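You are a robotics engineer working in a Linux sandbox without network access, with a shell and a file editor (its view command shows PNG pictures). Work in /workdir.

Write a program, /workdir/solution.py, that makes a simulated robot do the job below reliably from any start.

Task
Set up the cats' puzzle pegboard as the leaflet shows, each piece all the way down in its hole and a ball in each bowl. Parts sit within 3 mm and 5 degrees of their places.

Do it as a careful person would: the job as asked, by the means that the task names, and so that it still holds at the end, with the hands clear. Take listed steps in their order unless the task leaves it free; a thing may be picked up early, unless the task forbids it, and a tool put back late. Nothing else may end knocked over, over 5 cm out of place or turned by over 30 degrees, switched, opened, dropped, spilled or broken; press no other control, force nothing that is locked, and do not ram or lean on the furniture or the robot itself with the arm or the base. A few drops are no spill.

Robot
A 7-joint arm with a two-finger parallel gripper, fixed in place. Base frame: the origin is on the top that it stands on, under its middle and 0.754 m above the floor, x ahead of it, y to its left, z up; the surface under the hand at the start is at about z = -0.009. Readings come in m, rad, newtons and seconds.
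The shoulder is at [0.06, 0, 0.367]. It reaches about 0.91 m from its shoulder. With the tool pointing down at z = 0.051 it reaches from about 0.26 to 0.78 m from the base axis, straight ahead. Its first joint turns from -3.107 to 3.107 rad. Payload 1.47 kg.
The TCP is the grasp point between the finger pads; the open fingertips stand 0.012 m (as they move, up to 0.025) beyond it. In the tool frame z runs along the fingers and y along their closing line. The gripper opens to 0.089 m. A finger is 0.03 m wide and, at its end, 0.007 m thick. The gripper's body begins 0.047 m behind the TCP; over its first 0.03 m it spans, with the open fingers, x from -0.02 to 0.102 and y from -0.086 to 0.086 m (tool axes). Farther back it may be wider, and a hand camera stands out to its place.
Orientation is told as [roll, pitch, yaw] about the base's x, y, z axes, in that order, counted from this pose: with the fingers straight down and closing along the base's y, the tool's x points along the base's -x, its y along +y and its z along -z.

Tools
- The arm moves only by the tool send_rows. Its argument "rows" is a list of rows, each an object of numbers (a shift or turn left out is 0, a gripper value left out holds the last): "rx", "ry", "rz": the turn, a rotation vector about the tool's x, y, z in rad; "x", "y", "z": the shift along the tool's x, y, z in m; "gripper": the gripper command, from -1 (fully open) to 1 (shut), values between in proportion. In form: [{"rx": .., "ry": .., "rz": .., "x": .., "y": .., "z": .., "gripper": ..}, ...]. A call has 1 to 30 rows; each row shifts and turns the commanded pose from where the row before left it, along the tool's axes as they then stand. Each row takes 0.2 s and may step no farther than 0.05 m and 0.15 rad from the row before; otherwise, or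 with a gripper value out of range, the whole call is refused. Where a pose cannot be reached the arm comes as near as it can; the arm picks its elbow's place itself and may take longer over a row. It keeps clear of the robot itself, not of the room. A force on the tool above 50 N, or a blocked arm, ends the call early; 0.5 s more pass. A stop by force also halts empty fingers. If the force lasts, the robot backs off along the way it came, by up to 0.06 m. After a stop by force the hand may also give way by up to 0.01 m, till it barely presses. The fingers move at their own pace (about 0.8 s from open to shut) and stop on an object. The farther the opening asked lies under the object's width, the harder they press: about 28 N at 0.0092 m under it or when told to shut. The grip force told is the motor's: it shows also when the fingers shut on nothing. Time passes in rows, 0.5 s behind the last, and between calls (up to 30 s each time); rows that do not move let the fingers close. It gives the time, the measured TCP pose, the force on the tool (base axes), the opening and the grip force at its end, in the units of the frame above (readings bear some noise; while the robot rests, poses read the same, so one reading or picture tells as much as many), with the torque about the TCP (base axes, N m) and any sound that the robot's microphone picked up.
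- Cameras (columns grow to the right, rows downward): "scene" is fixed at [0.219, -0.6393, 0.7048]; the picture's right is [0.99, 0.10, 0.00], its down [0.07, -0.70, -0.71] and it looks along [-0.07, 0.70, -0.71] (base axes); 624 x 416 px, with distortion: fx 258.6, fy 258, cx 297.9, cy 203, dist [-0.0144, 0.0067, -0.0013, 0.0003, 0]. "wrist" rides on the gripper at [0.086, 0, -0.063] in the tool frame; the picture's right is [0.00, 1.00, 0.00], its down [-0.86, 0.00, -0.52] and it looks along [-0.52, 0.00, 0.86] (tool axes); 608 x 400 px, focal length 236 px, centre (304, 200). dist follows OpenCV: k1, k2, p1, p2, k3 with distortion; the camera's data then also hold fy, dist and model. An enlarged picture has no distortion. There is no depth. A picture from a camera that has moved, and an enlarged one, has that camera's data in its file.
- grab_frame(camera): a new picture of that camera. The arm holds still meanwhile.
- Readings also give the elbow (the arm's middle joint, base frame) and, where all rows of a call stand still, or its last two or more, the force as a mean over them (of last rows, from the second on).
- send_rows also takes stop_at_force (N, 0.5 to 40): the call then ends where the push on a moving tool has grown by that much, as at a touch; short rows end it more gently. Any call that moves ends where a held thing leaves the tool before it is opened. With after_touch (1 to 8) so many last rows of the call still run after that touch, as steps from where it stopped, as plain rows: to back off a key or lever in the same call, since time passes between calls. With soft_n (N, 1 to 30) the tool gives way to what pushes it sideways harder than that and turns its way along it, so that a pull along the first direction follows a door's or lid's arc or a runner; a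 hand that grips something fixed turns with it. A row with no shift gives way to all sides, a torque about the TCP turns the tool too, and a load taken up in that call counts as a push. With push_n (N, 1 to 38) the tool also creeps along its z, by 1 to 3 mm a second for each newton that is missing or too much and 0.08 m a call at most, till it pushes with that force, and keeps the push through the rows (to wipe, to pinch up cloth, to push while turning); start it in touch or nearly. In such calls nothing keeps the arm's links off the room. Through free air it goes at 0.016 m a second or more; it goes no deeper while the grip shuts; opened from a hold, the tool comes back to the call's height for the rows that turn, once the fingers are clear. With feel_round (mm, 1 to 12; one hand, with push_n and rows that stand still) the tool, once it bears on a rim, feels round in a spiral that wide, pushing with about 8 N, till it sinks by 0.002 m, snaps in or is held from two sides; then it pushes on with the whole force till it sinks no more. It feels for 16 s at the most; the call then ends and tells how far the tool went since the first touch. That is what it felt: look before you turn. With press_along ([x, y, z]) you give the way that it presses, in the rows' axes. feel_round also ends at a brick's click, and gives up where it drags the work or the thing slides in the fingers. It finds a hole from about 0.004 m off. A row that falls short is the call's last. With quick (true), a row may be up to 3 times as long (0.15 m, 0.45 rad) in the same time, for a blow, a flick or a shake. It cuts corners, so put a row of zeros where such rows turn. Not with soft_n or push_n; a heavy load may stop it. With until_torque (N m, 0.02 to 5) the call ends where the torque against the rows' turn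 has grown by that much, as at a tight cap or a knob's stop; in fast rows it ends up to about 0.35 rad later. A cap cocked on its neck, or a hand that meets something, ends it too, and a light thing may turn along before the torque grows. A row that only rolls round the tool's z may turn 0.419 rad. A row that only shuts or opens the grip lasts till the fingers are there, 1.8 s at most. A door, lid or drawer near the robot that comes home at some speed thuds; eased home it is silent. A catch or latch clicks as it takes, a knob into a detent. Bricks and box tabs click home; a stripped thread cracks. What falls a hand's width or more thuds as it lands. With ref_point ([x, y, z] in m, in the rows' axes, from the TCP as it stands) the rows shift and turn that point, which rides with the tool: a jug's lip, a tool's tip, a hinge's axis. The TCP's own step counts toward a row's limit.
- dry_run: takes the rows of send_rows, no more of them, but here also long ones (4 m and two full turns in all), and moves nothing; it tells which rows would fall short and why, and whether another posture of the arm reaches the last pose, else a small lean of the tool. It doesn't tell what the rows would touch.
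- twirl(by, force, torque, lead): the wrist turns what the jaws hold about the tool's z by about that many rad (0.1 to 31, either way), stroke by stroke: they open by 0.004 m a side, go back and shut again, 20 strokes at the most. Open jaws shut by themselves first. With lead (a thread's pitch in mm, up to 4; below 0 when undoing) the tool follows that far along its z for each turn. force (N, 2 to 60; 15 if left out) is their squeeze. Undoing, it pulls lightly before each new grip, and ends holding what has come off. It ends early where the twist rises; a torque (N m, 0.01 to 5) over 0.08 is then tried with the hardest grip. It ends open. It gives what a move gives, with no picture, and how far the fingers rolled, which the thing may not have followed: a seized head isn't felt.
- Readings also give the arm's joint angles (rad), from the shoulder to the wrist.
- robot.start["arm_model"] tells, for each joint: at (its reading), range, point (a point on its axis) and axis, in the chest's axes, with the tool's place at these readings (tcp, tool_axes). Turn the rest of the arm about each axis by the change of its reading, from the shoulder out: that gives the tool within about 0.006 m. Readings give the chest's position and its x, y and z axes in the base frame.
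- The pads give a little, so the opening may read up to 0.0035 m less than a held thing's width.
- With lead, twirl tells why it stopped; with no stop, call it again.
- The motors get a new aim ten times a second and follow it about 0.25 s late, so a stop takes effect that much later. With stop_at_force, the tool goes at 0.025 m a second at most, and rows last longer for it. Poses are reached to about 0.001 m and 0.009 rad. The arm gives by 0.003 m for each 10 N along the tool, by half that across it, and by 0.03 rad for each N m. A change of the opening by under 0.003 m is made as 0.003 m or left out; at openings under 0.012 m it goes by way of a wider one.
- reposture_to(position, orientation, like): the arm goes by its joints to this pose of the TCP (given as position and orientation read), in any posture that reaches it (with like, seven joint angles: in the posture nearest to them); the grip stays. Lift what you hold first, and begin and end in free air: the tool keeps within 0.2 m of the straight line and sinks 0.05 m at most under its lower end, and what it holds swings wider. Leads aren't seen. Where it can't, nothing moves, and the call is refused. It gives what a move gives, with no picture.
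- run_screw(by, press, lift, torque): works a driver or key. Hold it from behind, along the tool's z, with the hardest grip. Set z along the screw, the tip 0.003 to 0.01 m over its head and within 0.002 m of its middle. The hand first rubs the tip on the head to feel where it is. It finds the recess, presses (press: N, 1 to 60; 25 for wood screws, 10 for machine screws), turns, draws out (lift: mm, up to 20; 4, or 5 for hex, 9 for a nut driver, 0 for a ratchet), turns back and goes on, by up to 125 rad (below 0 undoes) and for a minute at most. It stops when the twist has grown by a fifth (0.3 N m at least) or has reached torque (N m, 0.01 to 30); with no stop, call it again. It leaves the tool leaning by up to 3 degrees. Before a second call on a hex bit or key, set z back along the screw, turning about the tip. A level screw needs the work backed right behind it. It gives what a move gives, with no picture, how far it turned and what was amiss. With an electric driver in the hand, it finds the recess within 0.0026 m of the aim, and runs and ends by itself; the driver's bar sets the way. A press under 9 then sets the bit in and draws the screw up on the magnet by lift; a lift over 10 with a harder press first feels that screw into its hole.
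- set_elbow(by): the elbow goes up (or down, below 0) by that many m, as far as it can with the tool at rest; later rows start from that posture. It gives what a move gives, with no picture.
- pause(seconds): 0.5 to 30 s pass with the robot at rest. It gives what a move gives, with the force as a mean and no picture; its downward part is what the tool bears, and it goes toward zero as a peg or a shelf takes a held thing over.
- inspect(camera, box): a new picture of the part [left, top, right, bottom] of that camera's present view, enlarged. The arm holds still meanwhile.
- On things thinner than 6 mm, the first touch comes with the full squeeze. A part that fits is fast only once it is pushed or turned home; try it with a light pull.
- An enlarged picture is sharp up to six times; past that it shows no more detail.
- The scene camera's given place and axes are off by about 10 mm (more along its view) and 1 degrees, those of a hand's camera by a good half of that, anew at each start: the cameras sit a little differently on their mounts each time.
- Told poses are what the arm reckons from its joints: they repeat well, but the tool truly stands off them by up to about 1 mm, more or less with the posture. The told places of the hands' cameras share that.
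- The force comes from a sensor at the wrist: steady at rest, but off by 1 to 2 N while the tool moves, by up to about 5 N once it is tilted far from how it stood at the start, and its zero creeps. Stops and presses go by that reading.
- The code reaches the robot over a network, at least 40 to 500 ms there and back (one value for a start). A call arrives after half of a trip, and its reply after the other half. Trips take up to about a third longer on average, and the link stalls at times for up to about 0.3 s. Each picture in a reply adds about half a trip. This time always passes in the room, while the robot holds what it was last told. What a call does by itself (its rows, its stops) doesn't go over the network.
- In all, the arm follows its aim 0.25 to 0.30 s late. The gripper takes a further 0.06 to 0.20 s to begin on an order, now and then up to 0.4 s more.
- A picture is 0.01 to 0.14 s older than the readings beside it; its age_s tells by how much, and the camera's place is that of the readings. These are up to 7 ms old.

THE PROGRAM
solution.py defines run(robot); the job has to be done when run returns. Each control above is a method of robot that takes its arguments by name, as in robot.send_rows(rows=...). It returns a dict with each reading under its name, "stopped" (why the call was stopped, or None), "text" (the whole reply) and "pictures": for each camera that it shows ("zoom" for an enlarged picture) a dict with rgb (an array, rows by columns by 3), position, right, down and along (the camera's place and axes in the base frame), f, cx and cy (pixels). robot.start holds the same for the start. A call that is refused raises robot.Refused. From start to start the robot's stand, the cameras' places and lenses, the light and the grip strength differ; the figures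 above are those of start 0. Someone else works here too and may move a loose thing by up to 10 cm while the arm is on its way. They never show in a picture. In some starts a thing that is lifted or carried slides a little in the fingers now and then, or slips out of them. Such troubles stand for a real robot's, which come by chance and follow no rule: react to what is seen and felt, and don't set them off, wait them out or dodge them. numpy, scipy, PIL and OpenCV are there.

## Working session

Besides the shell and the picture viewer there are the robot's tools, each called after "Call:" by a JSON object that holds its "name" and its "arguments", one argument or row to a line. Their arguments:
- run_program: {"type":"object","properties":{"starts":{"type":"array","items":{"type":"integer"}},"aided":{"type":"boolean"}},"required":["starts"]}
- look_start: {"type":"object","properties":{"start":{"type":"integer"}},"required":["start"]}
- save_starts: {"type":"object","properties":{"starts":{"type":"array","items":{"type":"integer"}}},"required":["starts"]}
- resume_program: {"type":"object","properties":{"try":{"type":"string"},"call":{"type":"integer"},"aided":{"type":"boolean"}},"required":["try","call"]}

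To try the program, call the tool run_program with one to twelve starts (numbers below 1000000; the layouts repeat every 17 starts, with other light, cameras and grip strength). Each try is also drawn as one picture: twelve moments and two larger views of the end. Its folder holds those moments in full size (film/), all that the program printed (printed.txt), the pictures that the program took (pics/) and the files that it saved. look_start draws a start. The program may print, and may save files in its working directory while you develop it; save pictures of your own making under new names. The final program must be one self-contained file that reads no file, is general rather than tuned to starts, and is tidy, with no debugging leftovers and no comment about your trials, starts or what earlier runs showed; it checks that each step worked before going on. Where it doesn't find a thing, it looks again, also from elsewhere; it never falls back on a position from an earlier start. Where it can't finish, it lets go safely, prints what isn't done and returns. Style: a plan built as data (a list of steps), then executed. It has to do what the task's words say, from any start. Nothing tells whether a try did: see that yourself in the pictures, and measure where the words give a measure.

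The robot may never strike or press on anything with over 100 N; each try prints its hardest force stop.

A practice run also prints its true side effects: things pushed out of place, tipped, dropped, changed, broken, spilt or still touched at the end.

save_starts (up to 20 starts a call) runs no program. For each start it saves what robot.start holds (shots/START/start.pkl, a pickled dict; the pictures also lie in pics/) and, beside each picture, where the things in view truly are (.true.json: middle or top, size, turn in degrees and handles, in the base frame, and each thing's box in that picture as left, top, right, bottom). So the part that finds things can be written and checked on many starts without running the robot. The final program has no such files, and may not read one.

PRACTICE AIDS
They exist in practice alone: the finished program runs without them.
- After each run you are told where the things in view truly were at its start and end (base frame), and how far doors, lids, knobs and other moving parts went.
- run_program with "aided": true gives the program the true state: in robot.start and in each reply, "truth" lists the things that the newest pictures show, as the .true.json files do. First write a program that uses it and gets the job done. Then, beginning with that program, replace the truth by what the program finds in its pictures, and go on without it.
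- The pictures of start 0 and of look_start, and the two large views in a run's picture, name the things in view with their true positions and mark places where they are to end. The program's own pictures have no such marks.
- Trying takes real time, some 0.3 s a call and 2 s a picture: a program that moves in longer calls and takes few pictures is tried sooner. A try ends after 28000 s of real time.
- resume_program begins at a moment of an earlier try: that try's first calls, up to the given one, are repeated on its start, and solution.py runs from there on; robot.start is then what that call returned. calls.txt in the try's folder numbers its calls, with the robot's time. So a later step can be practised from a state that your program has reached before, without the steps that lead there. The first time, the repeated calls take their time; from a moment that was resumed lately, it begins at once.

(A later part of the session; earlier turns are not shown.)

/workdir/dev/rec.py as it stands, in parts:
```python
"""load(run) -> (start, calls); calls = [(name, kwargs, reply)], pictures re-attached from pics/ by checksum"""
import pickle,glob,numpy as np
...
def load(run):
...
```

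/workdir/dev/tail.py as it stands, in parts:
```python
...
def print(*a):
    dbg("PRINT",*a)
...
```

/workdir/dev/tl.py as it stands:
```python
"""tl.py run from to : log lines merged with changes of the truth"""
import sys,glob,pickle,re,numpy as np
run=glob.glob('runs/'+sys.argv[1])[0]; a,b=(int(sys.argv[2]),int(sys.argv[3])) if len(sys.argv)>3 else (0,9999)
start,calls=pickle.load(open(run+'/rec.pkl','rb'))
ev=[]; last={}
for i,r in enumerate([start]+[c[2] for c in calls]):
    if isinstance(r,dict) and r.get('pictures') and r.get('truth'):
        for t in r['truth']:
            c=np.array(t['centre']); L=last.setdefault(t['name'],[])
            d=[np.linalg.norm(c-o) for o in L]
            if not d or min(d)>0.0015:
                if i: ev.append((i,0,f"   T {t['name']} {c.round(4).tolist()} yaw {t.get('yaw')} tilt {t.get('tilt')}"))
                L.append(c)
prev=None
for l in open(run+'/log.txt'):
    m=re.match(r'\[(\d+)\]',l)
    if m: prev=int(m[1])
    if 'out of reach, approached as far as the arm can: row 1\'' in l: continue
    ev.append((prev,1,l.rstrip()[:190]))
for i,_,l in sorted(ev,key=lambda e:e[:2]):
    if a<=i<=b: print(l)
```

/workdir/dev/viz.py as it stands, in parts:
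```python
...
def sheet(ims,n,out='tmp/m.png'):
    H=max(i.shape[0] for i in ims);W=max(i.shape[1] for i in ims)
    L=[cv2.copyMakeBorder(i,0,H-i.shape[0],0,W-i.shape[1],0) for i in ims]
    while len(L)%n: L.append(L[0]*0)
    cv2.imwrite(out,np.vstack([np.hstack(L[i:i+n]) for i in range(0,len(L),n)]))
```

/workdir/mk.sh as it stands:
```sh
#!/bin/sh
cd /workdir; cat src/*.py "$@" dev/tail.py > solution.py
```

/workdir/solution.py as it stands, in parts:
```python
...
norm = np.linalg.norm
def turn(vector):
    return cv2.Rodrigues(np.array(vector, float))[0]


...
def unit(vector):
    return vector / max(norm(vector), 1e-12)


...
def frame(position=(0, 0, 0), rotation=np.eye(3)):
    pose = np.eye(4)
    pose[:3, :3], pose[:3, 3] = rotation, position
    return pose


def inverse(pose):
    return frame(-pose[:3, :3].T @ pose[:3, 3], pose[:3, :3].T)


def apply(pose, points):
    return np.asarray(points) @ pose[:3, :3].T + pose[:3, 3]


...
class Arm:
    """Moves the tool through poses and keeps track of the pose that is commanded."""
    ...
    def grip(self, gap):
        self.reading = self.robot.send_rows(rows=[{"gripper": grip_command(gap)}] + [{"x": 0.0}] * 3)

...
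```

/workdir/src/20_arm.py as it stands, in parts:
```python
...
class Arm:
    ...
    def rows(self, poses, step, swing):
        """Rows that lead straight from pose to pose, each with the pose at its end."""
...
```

```bash
cd /workdir && grep -n "PRINT" runs/014_start*/log.txt | cut -c1-200; python dev/tl.py 014_start4 48 100
```

```text
runs/014_start1/log.txt:149:[322] PRINT Not done: []
runs/014_start10/log.txt:31:[45] PRINT arched tunnel at column 7, row 1: it is not in the fingers
runs/014_start10/log.txt:60:[119] PRINT arched tunnel at column 7, row 1: no grasp reaches both a piece and its place
runs/014_start10/log.txt:276:[461] PRINT rattle ball at column 3, row 5: it could not be carried over
runs/014_start10/log.txt:356:[537] PRINT rattle ball at column 3, row 5: the fingers met something on their way to it
runs/014_start10/log.txt:357:[541] PRINT Not done: ['arched tunnel at column 7, row 1', 'rattle ball at column 3, row 5']
runs/014_start12/log.txt:70:[93] PRINT arched tunnel at column 7, row 1: no grasp reaches both a piece and its place
runs/014_start12/log.txt:76:[105] PRINT wavy rib at column 2, row 1: it could not be carried over
runs/014_start12/log.txt:80:[121] PRINT wavy rib at column 4, row 3: it is not where it was seen
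runs/014_start12/log.txt:83:[129] PRINT arched tunnel at column 7, row 1: it is not where it was seen
runs/014_start12/log.txt:279:[293] PRINT wavy rib at column 2, row 1: no grasp reaches both a piece and its place
runs/014_start12/log.txt:366:[536] PRINT Not done: ['arched tunnel at column 7, row 1', 'wavy rib at column 2, row 1']
runs/014_start13/log.txt:144:[322] PRINT rattle ball at column 3, row 5: it did not get down to its bowl
runs/014_start13/log.txt:201:[406] PRINT rattle ball at column 3, row 5: the fingers met something on their way to it
runs/014_start13/log.txt:202:[410] PRINT Not done: ['paw bowl at column 3, row 5', 'rattle ball at column 3, row 5']
runs/014_start14/log.txt:49:[89] PRINT wavy rib at column 2, row 1: it could not be carried over
runs/014_start14/log.txt:77:[118] PRINT wavy rib at column 2, row 1: it is not where it was seen
runs/014_start14/log.txt:182:[218] PRINT short cone at column 8, row 3: it is not in the fingers
runs/014_start14/log.txt:186:[222] PRINT short cone at column 8, row 3: no grasp reaches both a piece and its place
runs/014_start14/log.txt:303:[335] PRINT rattle ball at column 3, row 5: it did not get down to its bowl
runs/014_start14/log.txt:322:[354] PRINT rattle ball at column 3, row 5: it did not get down to its bowl
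runs/014_start14/log.txt:325:[358] PRINT Not done: ['wavy rib at column 2, row 1', 'short cone at column 8, row 3', 'rattle ball at column 3, row 5']
runs/014_start2/log.txt:342:[478] PRINT Not done: []
runs/014_start3/log.txt:133:[382] PRINT Not done: []
runs/014_start4/log.txt:28:[41] PRINT arched tunnel at column 7, row 1: it is not where it was seen
runs/014_start4/log.txt:43:[75] PRINT wavy rib at column 4, row 3: it is not in the fingers
runs/014_start4/log.txt:47:[86] PRINT arched tunnel at column 7, row 1: it is not where it was seen
runs/014_start4/log.txt:163:[359] PRINT Not done: ['arched tunnel at column 7, row 1']
runs/014_start5/log.txt:136:[316] PRINT Not done: []
runs/014_start7/log.txt:39:[64] PRINT wavy rib at column 2, row 1: it could not be carried over
runs/014_start7/log.txt:132:[308] PRINT rattle ball at column 3, row 5: it did not get down to its bowl
runs/014_start7/log.txt:197:[399] PRINT rattle ball at column 3, row 5: no such piece was found
runs/014_start7/log.txt:198:[402] PRINT Not done: ['wavy rib at column 2, row 1', 'rattle ball at column 3, row 5']
runs/014_start9/log.txt:39:[67] PRINT wavy rib at column 2, row 1: it is not in the fingers
runs/014_start9/log.txt:321:[360] PRINT Not done: []
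[50] measure wavy rib 0.93 [-0.2 -0.4] 0.001
[52] gripped 0.0167 0.0162 28.3 [0.25 0.4  0.07] [ 0.3  0.1 -0.6]
   T wavy rib [0.581, -0.192, 0.05] yaw -5.0 tilt 3
[57] sight board [ 0.  0. -0.] | [ 0.6  0.  -0. ] [-0.   0.   0.4] 0.57 | [-0.8 -0.1 -4. ] [-0.1 -1.4 -0. ] 0.69
[59] pushed [ 0.7  0.4 15.1] yaw 0.4 F[ 0.3 -0.3  0.2] -> [0.8 0.4 2.5] yaw 0.5 F[ 0.3 -0.5  0.5] short 0.0
[60] >> 113.6 ['the tool went since the first touch: [0.0001, -0.0001, -0.0002]']
[60] felt [1.2 0.4 2.1] yaw 1.5 F[-2.5 -0.5  8. ]
   T wavy rib [0.579, -0.193, 0.025] yaw -5.0 tilt 0
[63] check wavy rib at column 2, row 1 [-0.1  0.1 -1.1] 0.91 [0.92 0.91]
[64] transfer wavy rib cost [0.51 0.14 0.07] pick [-0.53  0.77  0.05  0.14 -0.32  0.41] drop [-0.52  0.5   0.05 -0.32 -0.14 -1.17]
[68] measure wavy rib 0.93 [0.1 0.2] 0.002
[71] gripped 0.0192 0.0194 27.5 [ 0.02 -0.62 -0.44] [ 0.1  0.1 -0.7]
[73] >> 133.9 ['stopped in row 5: the held thing left the tool; the commanded pose is now the measured one']
[73] short 240.6 1.388 stopped in row 5: the held thing left the tool; the commanded pose is now the measured one
[75] PRINT wavy rib at column 4, row 3: it is not in the fingers
[79] found wavy rib 0.92 [-0.2801  0.1004 -0.016 ] [0. 0. 1.]
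[80] transfer arched tunnel cost [0.   0.02 0.01] pick [-1.13  0.3   0.06  0.    0.    1.04] drop [-0.5   0.36  0.07  0.    0.    0.42]
[84] measure arched tunnel 0.27 [-0.1  0.1] 0.003
[86] PRINT arched tunnel at column 7, row 1: it is not where it was seen
[90] found arched tunnel 0.95 [ 0.2798  0.0349 -0.016 ] [0. 0. 1.]
[91] transfer wavy rib cost [0.51 0.14 0.07] pick [-0.53  0.77  0.05  0.14 -0.32  0.41] drop [-0.52  0.5   0.05 -0.32 -0.14 -1.17]
[95] measure wavy rib 0.93 [ 0.  -0.2] 0.001
[97] gripped 0.0192 0.0194 27.7 [-0.62  0.13  0.86] [ 0.  -0.3  0.5]
   T wavy rib [0.492, -0.266, 0.048] yaw 85.0 tilt 1
```

```bash
cd /workdir && cat > dev/call.py <<'E'
import sys,glob,pickle
run=glob.glob('runs/'+sys.argv[1])[0]
start,calls=pickle.load(open(run+'/rec.pkl','rb'))
import numpy as np
for c in map(int,sys.argv[2:]):
    n,k,r=calls[c-1]; k=dict(k); rows=k.pop('rows',None)
    print(c,n,k,'' if rows is None else f"{len(rows)} rows {({a:round(b,4) for a,b in rows[0].items()})}")
    if isinstance(r,dict): print('   ',' | '.join(l for l in r['text'].split('\n') if l.split(':')[0] not in('chest position','chest axes',"joints allow a turn about the tool's z of"))[:900])
E
python dev/call.py 014_start9 104 105 64 65; python dev/call.py 014_start0 40 41 42; python dev/call.py 014_start4 72 73; python dev/tl.py 014_start10 35 60;  python dev/tl.py 014_start14 205 225
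```

```text
104 send_rows {'stop_at_force': 5} 11 rows {'x': 0.0002, 'y': 0.0, 'z': 0.0014, 'rx': 0.0, 'ry': 0.0, 'rz': 0.0}
    time_s: 173.6 | position: [0.2291, -0.0162, 0.0673] | orientation: [-0.003, -0.179, -2.009] | wrist_force: [0.1, 0.3, 0.3] | wrist_torque: [-0.05, 0.02, -0.01] | finger_gap: 0.0168 | finger_force: 28.2 | joint angles: [0.901, -0.035, -1.152, 3.098, -1.15, 0.227, -0.239] | elbow: [0.105, -0.0209, 0.661] | stopped in row 4: the force on the tool changed by as much as was asked; the commanded pose now lies on the row's line, as far along as the tool got
105 send_rows {'push_n': 8, 'feel_round': 2, 'press_along': [0.1780456403822307, 0.0029520622631316606, 0.9840178023131878]} 3 rows {'x': 0.0}
    time_s: 180.5 | position: [0.2278, -0.0159, 0.0516] | orientation: [-0.005, -0.178, -1.988] | wrist_force: [0.4, -0.3, 0.7] | mean force: [-0.92, -0.84, 6.45] | wrist_torque: [-0.02, 0.01, 0.0] | finger_gap: 0.0165 | finger_force: 28.2 | joint angles: [0.883, 0.209, -1.052, 3.093, -1.028, -0.012, -0.29] | elbow: [0.15, 0.038, 0.648] | the tool went since the first touch: [-0.0019, -0.0002, -0.0148] | stops so far: 1, the hardest at 75 N | stopped in row 3: the force on the tool passed its limit at 75 N (the readings are from after the stop); the commanded pose is now the measured one
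64 send_rows {} 5 rows {'x': -0.0006, 'y': -0.0, 'z': -0.0032, 'rx': 0.0, 'ry': 0.0, 'rz': 0.0}
    time_s: 96.5 | position: [0.1645, -0.4358, 0.0677] | orientation: [-0.002, -0.176, 1.17] | wrist_force: [0.1, 0.1, -0.5] | wrist_torque: [-0.01, 0.01, 0.0] | finger_gap: 0.0168 | finger_force: 27.9 | joint angles: [0.579, -1.318, -1.847, 2.073, -1.286, 1.241, 1.367] | elbow: [-0.1529, -0.2, 0.4271]
65 send_rows {} 30 rows {'x': -0.0009, 'y': 0.0005, 'z': -0.0019, 'rx': -0.0, 'ry': -0.0, 'rz': -0.0002}
    time_s: 99.0 | position: [0.1969, -0.3752, 0.0846] | orientation: [-0.016, -0.145, 1.616] | wrist_force: [0.1, 0.1, -0.3] | wrist_torque: [-0.01, 0.01, 0.0] | finger_gap: 0.0039 | finger_force: 0.1 | joint angles: [0.562, -1.283, -1.778, 2.267, -1.328, 1.276, 1.122] | elbow: [-0.1529, -0.1949, 0.44] | stopped in row 10: the held thing left the tool; the commanded pose is now the measured one
40 send_rows {} 4 rows {'gripper': 0.3694}
    time_s: 64.2 | position: [0.1064, -0.3479, 0.054] | orientation: [-0.002, -0.178, 0.847] | wrist_force: [0.4, -0.3, 0.5] | mean force: [0.26, -0.12, 0.31] | wrist_torque: [0.02, 0.05, 0.01] | finger_gap: 0.04 | finger_force: 27.9 | joint angles: [-1.532, 0.36, 0.061, 2.545, 0.302, 0.374, 0.534] | elbow: [0.0689, -0.1521, 0.623]
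41 send_rows {} 5 rows {'x': -0.0006, 'y': -0.0, 'z': -0.0035, 'rx': 0.0, 'ry': 0.0, 'rz': 0.0}
    time_s: 66.1 | position: [0.1056, -0.348, 0.0721] | orientation: [-0.002, -0.177, 0.847] | wrist_force: [0.1, 0.3, -0.2] | wrist_torque: [-0.07, 0.03, 0.0] | finger_gap: 0.04 | finger_force: 27.7 | joint angles: [-1.52, 0.295, 0.044, 2.557, 0.284, 0.426, 0.552] | elbow: [0.069, -0.1351, 0.6321]
42 send_rows {} 5 rows {'x': -0.0028, 'y': -0.0, 'z': -0.0158, 'rx': 0.0, 'ry': 0.0, 'rz': 0.0}
    time_s: 67.5 | position: [0.106, -0.3471, 0.13] | orientation: [0.0, -0.177, 0.847] | wrist_force: [0.1, 0.7, 0.4] | wrist_torque: [-0.11, 0.02, -0.01] | finger_gap: 0.0281 | finger_force: 0.1 | joint angles: [-1.494, 0.098, 0.005, 2.571, 0.225, 0.607, 0.613] | elbow: [0.0661, -0.081, 0.654] | stopped in row 4: the held thing left the tool; the commanded pose is now the measured one
72 send_rows {} 5 rows {'x': 0.0011, 'y': 0.0, 'z': -0.003, 'rx': 0.0, 'ry': 0.0, 'rz': 0.0}
    time_s: 132.3 | position: [0.726, -0.3871, 0.062] | orientation: [-0.004, 0.347, 3.018] | wrist_force: [-0.3, -0.3, -0.4] | wrist_torque: [0.02, -0.05, 0.01] | finger_gap: 0.0192 | finger_force: 27.7 | joint angles: [-0.609, 1.279, 0.11, 0.895, 0.087, 0.66, -0.532] | elbow: [0.306, -0.1651, 0.4009]
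73 send_rows {} 21 rows {'x': 0.0009, 'y': 0.0008, 'z': -0.002, 'rx': 0.0008, 'ry': -0.0, 'rz': -0.0022}
    time_s: 133.9 | position: [0.698, -0.3713, 0.1085] | orientation: [-0.017, 0.316, 2.835] | wrist_force: [0.2, -0.1, -0.4] | wrist_torque: [0.02, 0.01, 0.0] | finger_gap: 0.0081 | finger_force: 0.0 | joint angles: [-0.567, 1.019, 0.037, 1.23, 0.112, 0.592, -0.332] | elbow: [0.295, -0.147, 0.4762] | stopped in row 5: the held thing left the tool; the commanded pose is now the measured one
[35] transfer arched tunnel cost [0.   0.01 0.  ] pick [-0.92  0.44  0.06  0.    0.   -0.59] drop [-0.9   0.23  0.06  0.    0.   -0.61]
[39] measure arched tunnel 0.8 [ 0.1 -0.1] 0.002
[41] gripped 0.0396 0.04 22.4 [-0.1   0.03  0.21] [-0.1 -0.7  0.1]
[43] >> 68.7 ['stopped in row 23: the held thing left the tool; the commanded pose is now the measured one']
[43] short 37.7 0.005 stopped in row 23: the held thing left the tool; the commanded pose is now the measured one
[45] PRINT arched tunnel at column 7, row 1: it is not in the fingers
   T arched tunnel [0.237, -0.178, 0.037] yaw -86.0 tilt 90
[205] >> 380.1 ['stops so far: 2']
[206] >> 382.0 ['stops so far: 2']
   T short cone [0.26, -0.103, 0.027] yaw -121.0 tilt 0
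[207] check short cone at column 6, row 3 [ 0.   0.  -0.2] 0.79 [0.8  0.81]
[208] transfer short cone cost [0.33 0.07 0.  ] pick [-1.29  0.25  0.04  0.    0.   -0.26] drop [-0.78  0.26  0.05  0.    0.   -0.79]
[210] >> 385.3 ['stops so far: 2']
[211] >> 387.0 ['stops so far: 2']
[212] measure short cone 0.92 [-0.2 -0.3] 0.0
[213] >> 391.1 ['stops so far: 2']
[214] >> 393.1 ['stops so far: 2']
[214] gripped 0.0216 0.022 23.6 [-0.27  0.49  0.32] [ 0.4  0.2 -0.7]
[215] >> 394.8 ['stops so far: 2']
[216] >> 397.0 ['stops so far: 2', 'stopped in row 8: the held thing left the tool; the commanded pose is now the measured one']
[216] short 44.5 0.007 stopped in row 8: the held thing left the tool; the commanded pose is now the measured one
[217] >> 398.8 ['stops so far: 2']
[218] >> 400.3 ['stops so far: 2']
[218] PRINT short cone at column 8, row 3: it is not in the fingers
[220] >> 403.9 ['stops so far: 2']
[221] >> 406.3 ['stops so far: 2']
   T short cone [0.2, -0.219, 0.011] yaw -78.0 tilt 90
[222] found short cone 0.86 [ 0.1972 -0.0512  0.0042] [ 0.9  -0.27 -0.33]
[222] PRINT short cone at column 8, row 3: no grasp reaches both a piece and its place
[223] transfer toadstool peg cost [0.12 0.   0.42] pick [0.71 0.28 0.06 0.   0.   0.  ] drop [ 0.06  0.23  0.07  0.    0.   -1.05]
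[224] >> 438.7 ['stops so far: 2']
```

```bash
cd /workdir && python dev/tl.py 014_start1 34 330 | grep -v "measure\|gripped\|found\|transfer\|>>" | cut -c1-150 | head -90
```

```text
[34] calibrate [-0.0041  0.0022  0.0043  0.0032  0.0021  0.0027  0.1651 -0.4831  0.0176  2.4555] [40, 38, 37, 35, 36, 40, 19, 30] 0.114
[34] leaflet [[-0.016, -0.878, 0.479], [0.125, 0.253, 0.041]] [190.24415588 184.73506023 167.4676991 ]
   T arched tunnel [0.138, -0.358, 0.059] yaw 141.0 tilt 0
[45] sight board [0.5 0.2 0.2] | [-0.6 -0.1 -0.1] [ 0.  -0.  -0.1] 0.89 | [-1.4 -0.2 -0.8] [ 0.   0.8 -0. ] 0.89
[48] pushed [-0.3 -0.4 14.5] yaw -0.1 F[-0.1  0.2 -0.2] -> [-0.1  0.1 10.4] yaw -0.1 F[-0.1  0.1 -0.4] short 0.0
[49] felt [-0.2 -0.2 -0.5] yaw 0.5 F[-0.4 -0.8  7.4]
[51] short 7.0 0.009 None
   T arched tunnel [0.138, -0.357, 0.036] yaw 141.0 tilt 0
[52] check arched tunnel at column 7, row 1 [0.  0.2 0.1] 0.88 [0.8  0.95]
   T wavy rib [0.293, -0.484, 0.047] yaw -33.0 tilt 0
[65] sight board [0.3 0.3 0. ] | [-0.6 -0.  -0. ] [-0.1  0.   5.4] 0.81 | [-2.  -0.7 -2.1] [-0.   0.6  5.2] 0.82
[67] pushed [-0.7  0.2 15.7] yaw -0.0 F[-0.2  0.2 -0.3] -> [-0.8 -0.6 11. ] yaw -0.1 F[-0.4  0.5  0.1] short 0.0
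[68] felt [-0.4  0.   0.2] yaw -0.3 F[-1.4  1.4  4.7]
   T wavy rib [0.293, -0.484, 0.026] yaw -39.0 tilt 0
[71] check wavy rib at column 2, row 1 [ 0.   0.1 -0.5] 0.76 [0.86 0.91]
   T wavy rib [0.18, -0.495, 0.05] yaw 50.0 tilt 1
[82] sight board [ 0.4  0.1 -0.3] | [ 0.3  0.1 -0. ] [-0.   0.   0.2] 0.59 | [-0.2  0.3 -1.9] [-0.   0.4 -0.3] 0.63
[85] pushed [-0.1  0.3 14.1] yaw -0.1 F[-0.3 -0.1 -0.5] -> [ 0.1 -0.2 10.6] yaw -0.1 F[-0.4 -0.1  0.3] short 0.0
[86] felt [ 0.8 -0.4  0.3] yaw 0.7 F[-0.4 -1.   4.7]
   T wavy rib [0.181, -0.495, 0.026] yaw 51.0 tilt 0
[89] check wavy rib at column 4, row 3 [-0.   0.1 -1.3] 0.86 [0.95 0.91]
   T tall cone [0.068, -0.507, 0.062] yaw 129.0 tilt 0
[101] sight board [ 0.3  0.5 -0.6] | [ 0.1 -0.2 -0. ] [-0.  0. -0.] 0.90 | [-0.9 -0.5 -1.6] [-0.  -1.4 -0. ] 0.89
[103] pushed [ 0.2  0.3 14.4] yaw 0.0 F[-0.4  0.  -0.2] -> [0.4 0.2 1. ] yaw 0.0 F[-0.5  0.1  0.3] short 0.0
   T tall cone [0.068, -0.506, 0.04] yaw 129.0 tilt 0
[106] check tall cone at column 6, row 5 [0. 0. 0.] 0.98 [1.   0.88]
   T tall cone [0.062, -0.45, 0.062] yaw 163.0 tilt 0
[118] sight board [ 0.5  0.4 -0.8] | [ 0.4 -0.4 -0. ] [-0.  0. -0.] 0.84 | [-0.7 -0.6 -1.6] [ 0.  -0.6  0. ] 0.85
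[121] pushed [ 0.4 -0.6 14.9] yaw -0.0 F[-0.4  0.2 -0.1] -> [ 1.  -0.4  0.9] yaw -0.0 F[0.5 0.8 0.8] short 0.0
   T tall cone [0.062, -0.45, 0.04] yaw 163.0 tilt 0
[124] check tall cone at column 7, row 4 [-0.   0.   0.3] 1.0 [1.   0.88]
   T tall cone [0.006, -0.455, 0.062] yaw 103.0 tilt 0
[136] sight board [ 0.3  0.5 -0.7] | [ 0.  -0.1 -0. ] [ 0.  0. -0.] 0.79 | [-1.  -0.3 -1.8] [ 0.  -1.1 -0. ] 0.84
[139] pushed [-0.  -0.5 15. ] yaw 0.1 F[-0.  -0.3  0.1] -> [ 0.5 -0.1  1.3] yaw 0.1 F[-0.2 -0.3  0.8] short 0.0
   T tall cone [0.006, -0.456, 0.04] yaw 104.0 tilt 0
[142] check tall cone at column 8, row 5 [ 0.   0.  -0.5] 1.0 [1.   0.81]
   T short cone [0.123, -0.501, 0.05] yaw -156.0 tilt 0
[154] sight board [ 0.4  0.6 -0.6] | [ 0.2  1.  -0. ] [-0.  0.  0.] 0.77 | [-1.3  0.9 -1.6] [-0.  -0.6 -0. ] 0.77
[157] pushed [ 0.5  0.3 15. ] yaw -0.0 F[-0.2  0.2  0.1] -> [ 0.4  0.  12. ] yaw -0.0 F[-0.5  0.5  0.9] short 0.0
[158] felt [0.9 0.8 1. ] yaw -0.2 F[-0.5  1.6  5.3]
   T short cone [0.124, -0.501, 0.028] yaw -157.0 tilt 0
[161] check short cone at column 5, row 4 [-0.  -0.  -0.4] 1.0 [1.   0.81]
   T short cone [0.117, -0.444, 0.051] yaw 179.0 tilt 0
[172] sight board [ 0.5  0.5 -0.6] | [-0.4  0.6 -0. ] [-0.  0. -0.] 0.69 | [-1.9  0.5 -1.8] [-0.  -0.1 -0. ] 0.68
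[175] pushed [ 0.2 -0.5 15.2] yaw -0.1 F[-0.5  0.2  0.2] -> [ 0.3 -0.4 12. ] yaw -0.1 F[-0.3  0.3  0.8] short 0.0
[176] felt [0.4 0.6 0.9] yaw 0.1 F[-2.   0.8  6.7]
   T short cone [0.119, -0.445, 0.028] yaw 179.0 tilt 0
[179] check short cone at column 6, row 3 [-0.   0.   0.1] 1.0 [1.   0.81]
   T short cone [0.057, -0.393, 0.051] yaw 151.0 tilt 0
[190] sight board [ 0.3  0.4 -0.8] | [-0.1 -0.3 -0. ] [ 0.  0. -0.] 0.52 | [-3.  -0.1  0. ] [ 0. 14. -0.] 0.51 SLID
[192] pushed [ 0.1  0.5 15. ] yaw -0.0 F[-0.2  0.4  0.4] -> [-0.4 -0.4 11.8] yaw -0.2 F[-1.7 -0.2  1.5] short 2.2
[193] felt [-1.4 -0.   6.8] yaw -0.0 F[-2.5 -0.1  7.1]
   T short cone [0.057, -0.39, 0.033] yaw 152.0 tilt 13
[196] check short cone at column 8, row 3 [-0.   0.  10.4] 0.67 [1. 1.]
   T toadstool peg [0.211, -0.52, 0.059] yaw 174.0 tilt 0
[208] sight board [ 0.3  0.4 -0.3] | [ 0.6 -0.2 -0. ] [0. 0. 0.] 0.71 | [-0.3 -0.5 -2.3] [ 0.  -0.9  0. ] 0.84 SLID
[210] pushed [ 0.3  0.4 15.2] yaw 0.0 F[-0.2  0.2  0. ] -> [ 0.1 -0.2 -0.6] yaw -0.1 F[-0.3 -2.3  1.4] short 0.0
   T toadstool peg [0.212, -0.521, 0.036] yaw 174.0 tilt 0
[213] check toadstool peg at column 3, row 3 [0.  0.1 0.2] 0.99 [1. 1.]
   T paw bowl [0.273, -0.569, 0.05] yaw 140.0 tilt 1
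[225] sight board [ 0.2  0.2 -0.5] | [ 0.2 -0.1 -0. ] [ 0. -0. -0.] 0.47 | [-3.  -0.2 -4.1] [0.  2.1 0. ] 0.74 SLID
[227] pushed [-0.2  0.1 14.3] yaw -0.1 F[-0.5  0.3 -0. ] -> [-1.   0.5  7.7] yaw -0.1 F[-0.7  0.1  0.4] short 0.0
[228] felt [-0.4 -0.1 -3.1] yaw 0.1 F[-1.7 -0.   5.3]
   T paw bowl [0.273, -0.571, 0.029] yaw 140.0 tilt 0
[231] check paw bowl at column 1, row 3 [ 0.   0.  -0.3] 0.64 [1.   0.92]
   T paw bowl [0.222, -0.633, 0.052] yaw 127.0 tilt 0
[241] holes 1
[242] sight board [-0.  0.  0.] | [ 3.   1.1 -0. ] [-0.  0. -0.] 0.63 | [ 0.7  0.2 -1.9] [ 0.  -1.6  0. ] 0.59
[244] pushed [-0.3  0.2 14.7] yaw 0.0 F[-0.4  0.   0.2] -> [-0.   0.4 12.7] yaw 0.1 F[-0.4  0.   0.9] short 0.0
[245] felt [ 2.3  0.1 11.2] yaw -1.1 F[-0.5 -0.7  8. ]
[246] short 7.0 0.019 None
   T paw bowl [0.223, -0.629, 0.041] yaw 127.0 tilt 6
[247] holes 1
[248] sight board [-0.  0.  0.] | [-2.7 -0.9  0. ] [ 0. -0.  0.] 0.60 | [-4.1 -0.9 -0.4] [ 0.   0.7 -0. ] 0.61 SLID
[250] pushed [ 0.6 -0.1 15.9] yaw 0.1 F[-0.2  0.1 -0.3] -> [ 0.5  0.1 10.7] yaw 0.1 F[-0.6 -0.   0.8] short 0.0
[251] felt [1.6 0.2 9.2] yaw 1.3 F[ 0.6 -0.1  8. ]
[252] short 5.9 0.022 None
   T paw bowl [0.221, -0.632, 0.043] yaw 128.0 tilt 11
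[253] holes 1
[254] sight board [-0.  0.  0.] | [-2.7 -0.3  0. ] [-0.   0.1  0. ] 0.79 | [-4.4 -0.3 -0.2] [0.  2.5 0. ] 0.80 SLID
[257] pushed [ 2.3 -0.3 15.2] yaw 0.0 F[-0.5 -0.2 -0. ] -> [ 2.1 -0.4  8.8] yaw 0.0 F[-0.7 -0.   0.3] short 0.0
[258] felt [2.  0.4 1.9] yaw -0.1 F[-2.2  0.7  5.5]
   T paw bowl [0.223, -0.634, 0.029] yaw 130.0 tilt 0
[261] check paw bowl at column 1, row 5 [-0.  -0.  -1.3] 0.76 [1.   0.92]
   T paw bowl [0.161, -0.584, 0.052] yaw 109.0 tilt 0
[271] holes 2
[272] sight board [-0.  0.  0.] | [ 0.3  0.2 -0.1] [-0. -0. -0.] 0.93 | [-1.9 -0.4 -2.2] [ 0.   2.6 -0. ] 0.95
[274] pushed [ 0.4  0.2 16.3] yaw 0.0 F[-0.2 -0.2  0.1] -> [0.7 0.6 0.8] yaw 0.0 F[-0.4 -0.2  0.3] short 0.0
   T paw bowl [0.161, -0.583, 0.029] yaw 109.0 tilt 0
[277] holes 4
```

```bash
cd /workdir && ./mk.sh && cat > dev/hand_set.py <<'E'
"""builds tmp/hand.pkl: in-hand zoom pictures with expected and true poses"""
import sys; sys.path[:0]=['.','dev']
import rec,glob,numpy as np,pickle,re
import solution as S
out=[]
K={k.name:k for k in S.KINDS}
for run in sorted(sum((glob.glob(f'runs/{p}_start*') for p in sys.argv[1:]),[])):
    start,calls=rec.load(run); log=open(run+'/log.txt').read().split('\n')
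    l=[l for l in log if 'calibrate' in l][-1]; x=np.array(l.split('[')[2].split(']')[0].split(),float); corr=x[:6]; board=S.frame(x[6:9],S.turn(x[9]*S.Z))
    white=np.array([l for l in log if 'leaflet' in l][-1].split('[')[-1].strip(' ]').split(),float)
    class R: pass
    R.start=start; arm=S.Arm(R); truth=None; grip=None
    grips={int(re.match(r'\[(\d+)',l)[1]) for l in log if 'gripped' in l}
    for i,(n,k,r) in enumerate(calls,1):
        if not isinstance(r,dict): continue
        if 'position' in r: arm.reading=r
        if i in grips:
            t=min([t for t in truth if t['name'] in K],key=lambda t:np.linalg.norm(np.array(t['centre'])-arm.pose[:3,3])); grip=(arm.pose,t)
        if r.get('pictures'):
            truth=r['truth']
            if n=='grab_frame': wide=r['pictures'].get('wrist')
            if n=='inspect' and grip and k['camera']=='wrist' and r['finger_force' if 'finger_force' in r else 'text'] is not None:
                kind=K[grip[1]['name']]; ts=[t for t in truth if t['name']==kind.name]
                if not ts: continue
                t=min(ts,key=lambda t:np.linalg.norm(np.array(t['centre'])-arm.pose[:3,3]))
                def pose(t): 
                    Rz=S.turn(np.radians(t['yaw'])*S.Z); return S.frame(np.array(t['centre'])-Rz@kind.middle,Rz)
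                exp=arm.pose@S.inverse(grip[0])@pose(grip[1])
                if not kind.is_long:
                    xx=S.unit(np.cross(-arm.pose[:3,1],exp[:3,2])); exp[:3,:3]=np.c_[xx,np.cross(exp[:3,2],xx),exp[:3,2]]
                d=exp[:3,:3].T@(np.array(t['centre'])-S.apply(exp,kind.middle))
                out.append(dict(run=run,call=i,kind=kind.name,pic=r['pictures']['zoom'],wide=wide,corr=corr,white=white,tool=arm.pose,gap=arm.gap,exp=exp,centre=np.array(t['centre']),tilt=t['tilt'],yaw=t['yaw'],tilt0=grip[1]['tilt'],d=d,board=board))
                et=np.degrees(np.arccos(exp[2,2]))
                if np.linalg.norm(d)>.0017 or abs(t['tilt']-et)>1.7: print(len(out)-1,run[5:],i,kind.name,(d*1000).round(1),'tilt',t['tilt'],'exp',round(et,1),'tilt0',grip[1]['tilt'])
pickle.dump(out,open('tmp/hand.pkl','wb')); print(len(out))
E
python dev/hand_set.py 014
cat > dev/multi.py <<'E'
"""multi.py scale run:call ... : montage over several runs"""
import sys; sys.path[:0]=['.','dev']
import rec,viz,cv2,glob,functools
sc=float(sys.argv[1]); ims=[]; load=functools.lru_cache(None)(rec.load)
for a in sys.argv[2:]:
    r,c=a.split(':'); start,calls=load('runs/'+r); i=int(c)-1
    while not(isinstance(calls[i][2],dict) and calls[i][2].get('pictures')): i-=1
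    im=list(calls[i][2]['pictures'].values())[0]['rgb'][...,::-1].copy(); im=cv2.resize(im,None,fx=sc,fy=sc,interpolation=cv2.INTER_AREA); cv2.putText(im,f'{r}:{i+1}',(3,14),0,.5,(0,0,255),1); ims.append(im)
viz.sheet(ims,min(len(ims),int(3/sc)))
E
python dev/multi.py 1 014_start4:84 014_start1:190 014_start1:225 014_start1:242 014_start9:82 014_start1:208
```

```text
1 014_start1 65 wavy rib [-1.6 -0.7  0.4] tilt 0 exp 0.3 tilt0 0
12 014_start1 248 paw bowl [-0.1  0.3  1.1] tilt 6 exp 0.0 tilt0 0
13 014_start1 254 paw bowl [-1.   0.5  2.1] tilt 11 exp 0.7 tilt0 0
15 014_start10 96 wavy rib [-0.3  0.6 -0.2] tilt 3 exp 0.3 tilt0 0
24 014_start10 247 toadstool peg [-2.2  1.4  4.1] tilt 5 exp 0.5 tilt0 0
52 014_start14 71 arched tunnel [ 0.3 -0.6 -2.5] tilt 2 exp 0.6 tilt0 0
77 014_start3 133 wavy rib [-0.9 -0.2  0.2] tilt 2 exp 0.2 tilt0 0
89 014_start4 57 wavy rib [ 0.3 -0.1 -0. ] tilt 3 exp 0.3 tilt0 0
99 014_start4 242 paw bowl [-1.  -0.4 -0.2] tilt 7 exp 0.3 tilt0 0
100 014_start4 250 paw bowl [-2.  -0.6  0.9] tilt 11 exp 0.5 tilt0 0
101 014_start4 256 paw bowl [-1.  -1.1  1.4] tilt 10 exp 0.2 tilt0 0
102 014_start4 263 paw bowl [-1.7 -0.7  1.1] tilt 12 exp 2.1 tilt0 0
104 014_start4 287 paw bowl [-1.1  1.2 -0.2] tilt 4 exp 0.4 tilt0 0
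107 014_start5 63 wavy rib [ 1.2 -0.9 -4.1] tilt 1 exp 0.3 tilt0 0
123 014_start7 136 tall cone [-0.3  0.4 -1.7] tilt 0 exp 0.2 tilt0 0
132 014_start9 82 wavy rib [-1.  -1.  -4.5] tilt 0 exp 0.3 tilt0 0
133 014_start9 102 wavy rib [-1.  -0.1 -0. ] tilt 3 exp 0.3 tilt0 3
144 014_start9 310 paw bowl [-1.   0.6  0.1] tilt 3 exp 41.0 tilt0 40
145/workdir/dev/hand_set.py:33: RuntimeWarning: invalid value encountered in arccos
  et=np.degrees(np.arccos(exp[2,2]))
```

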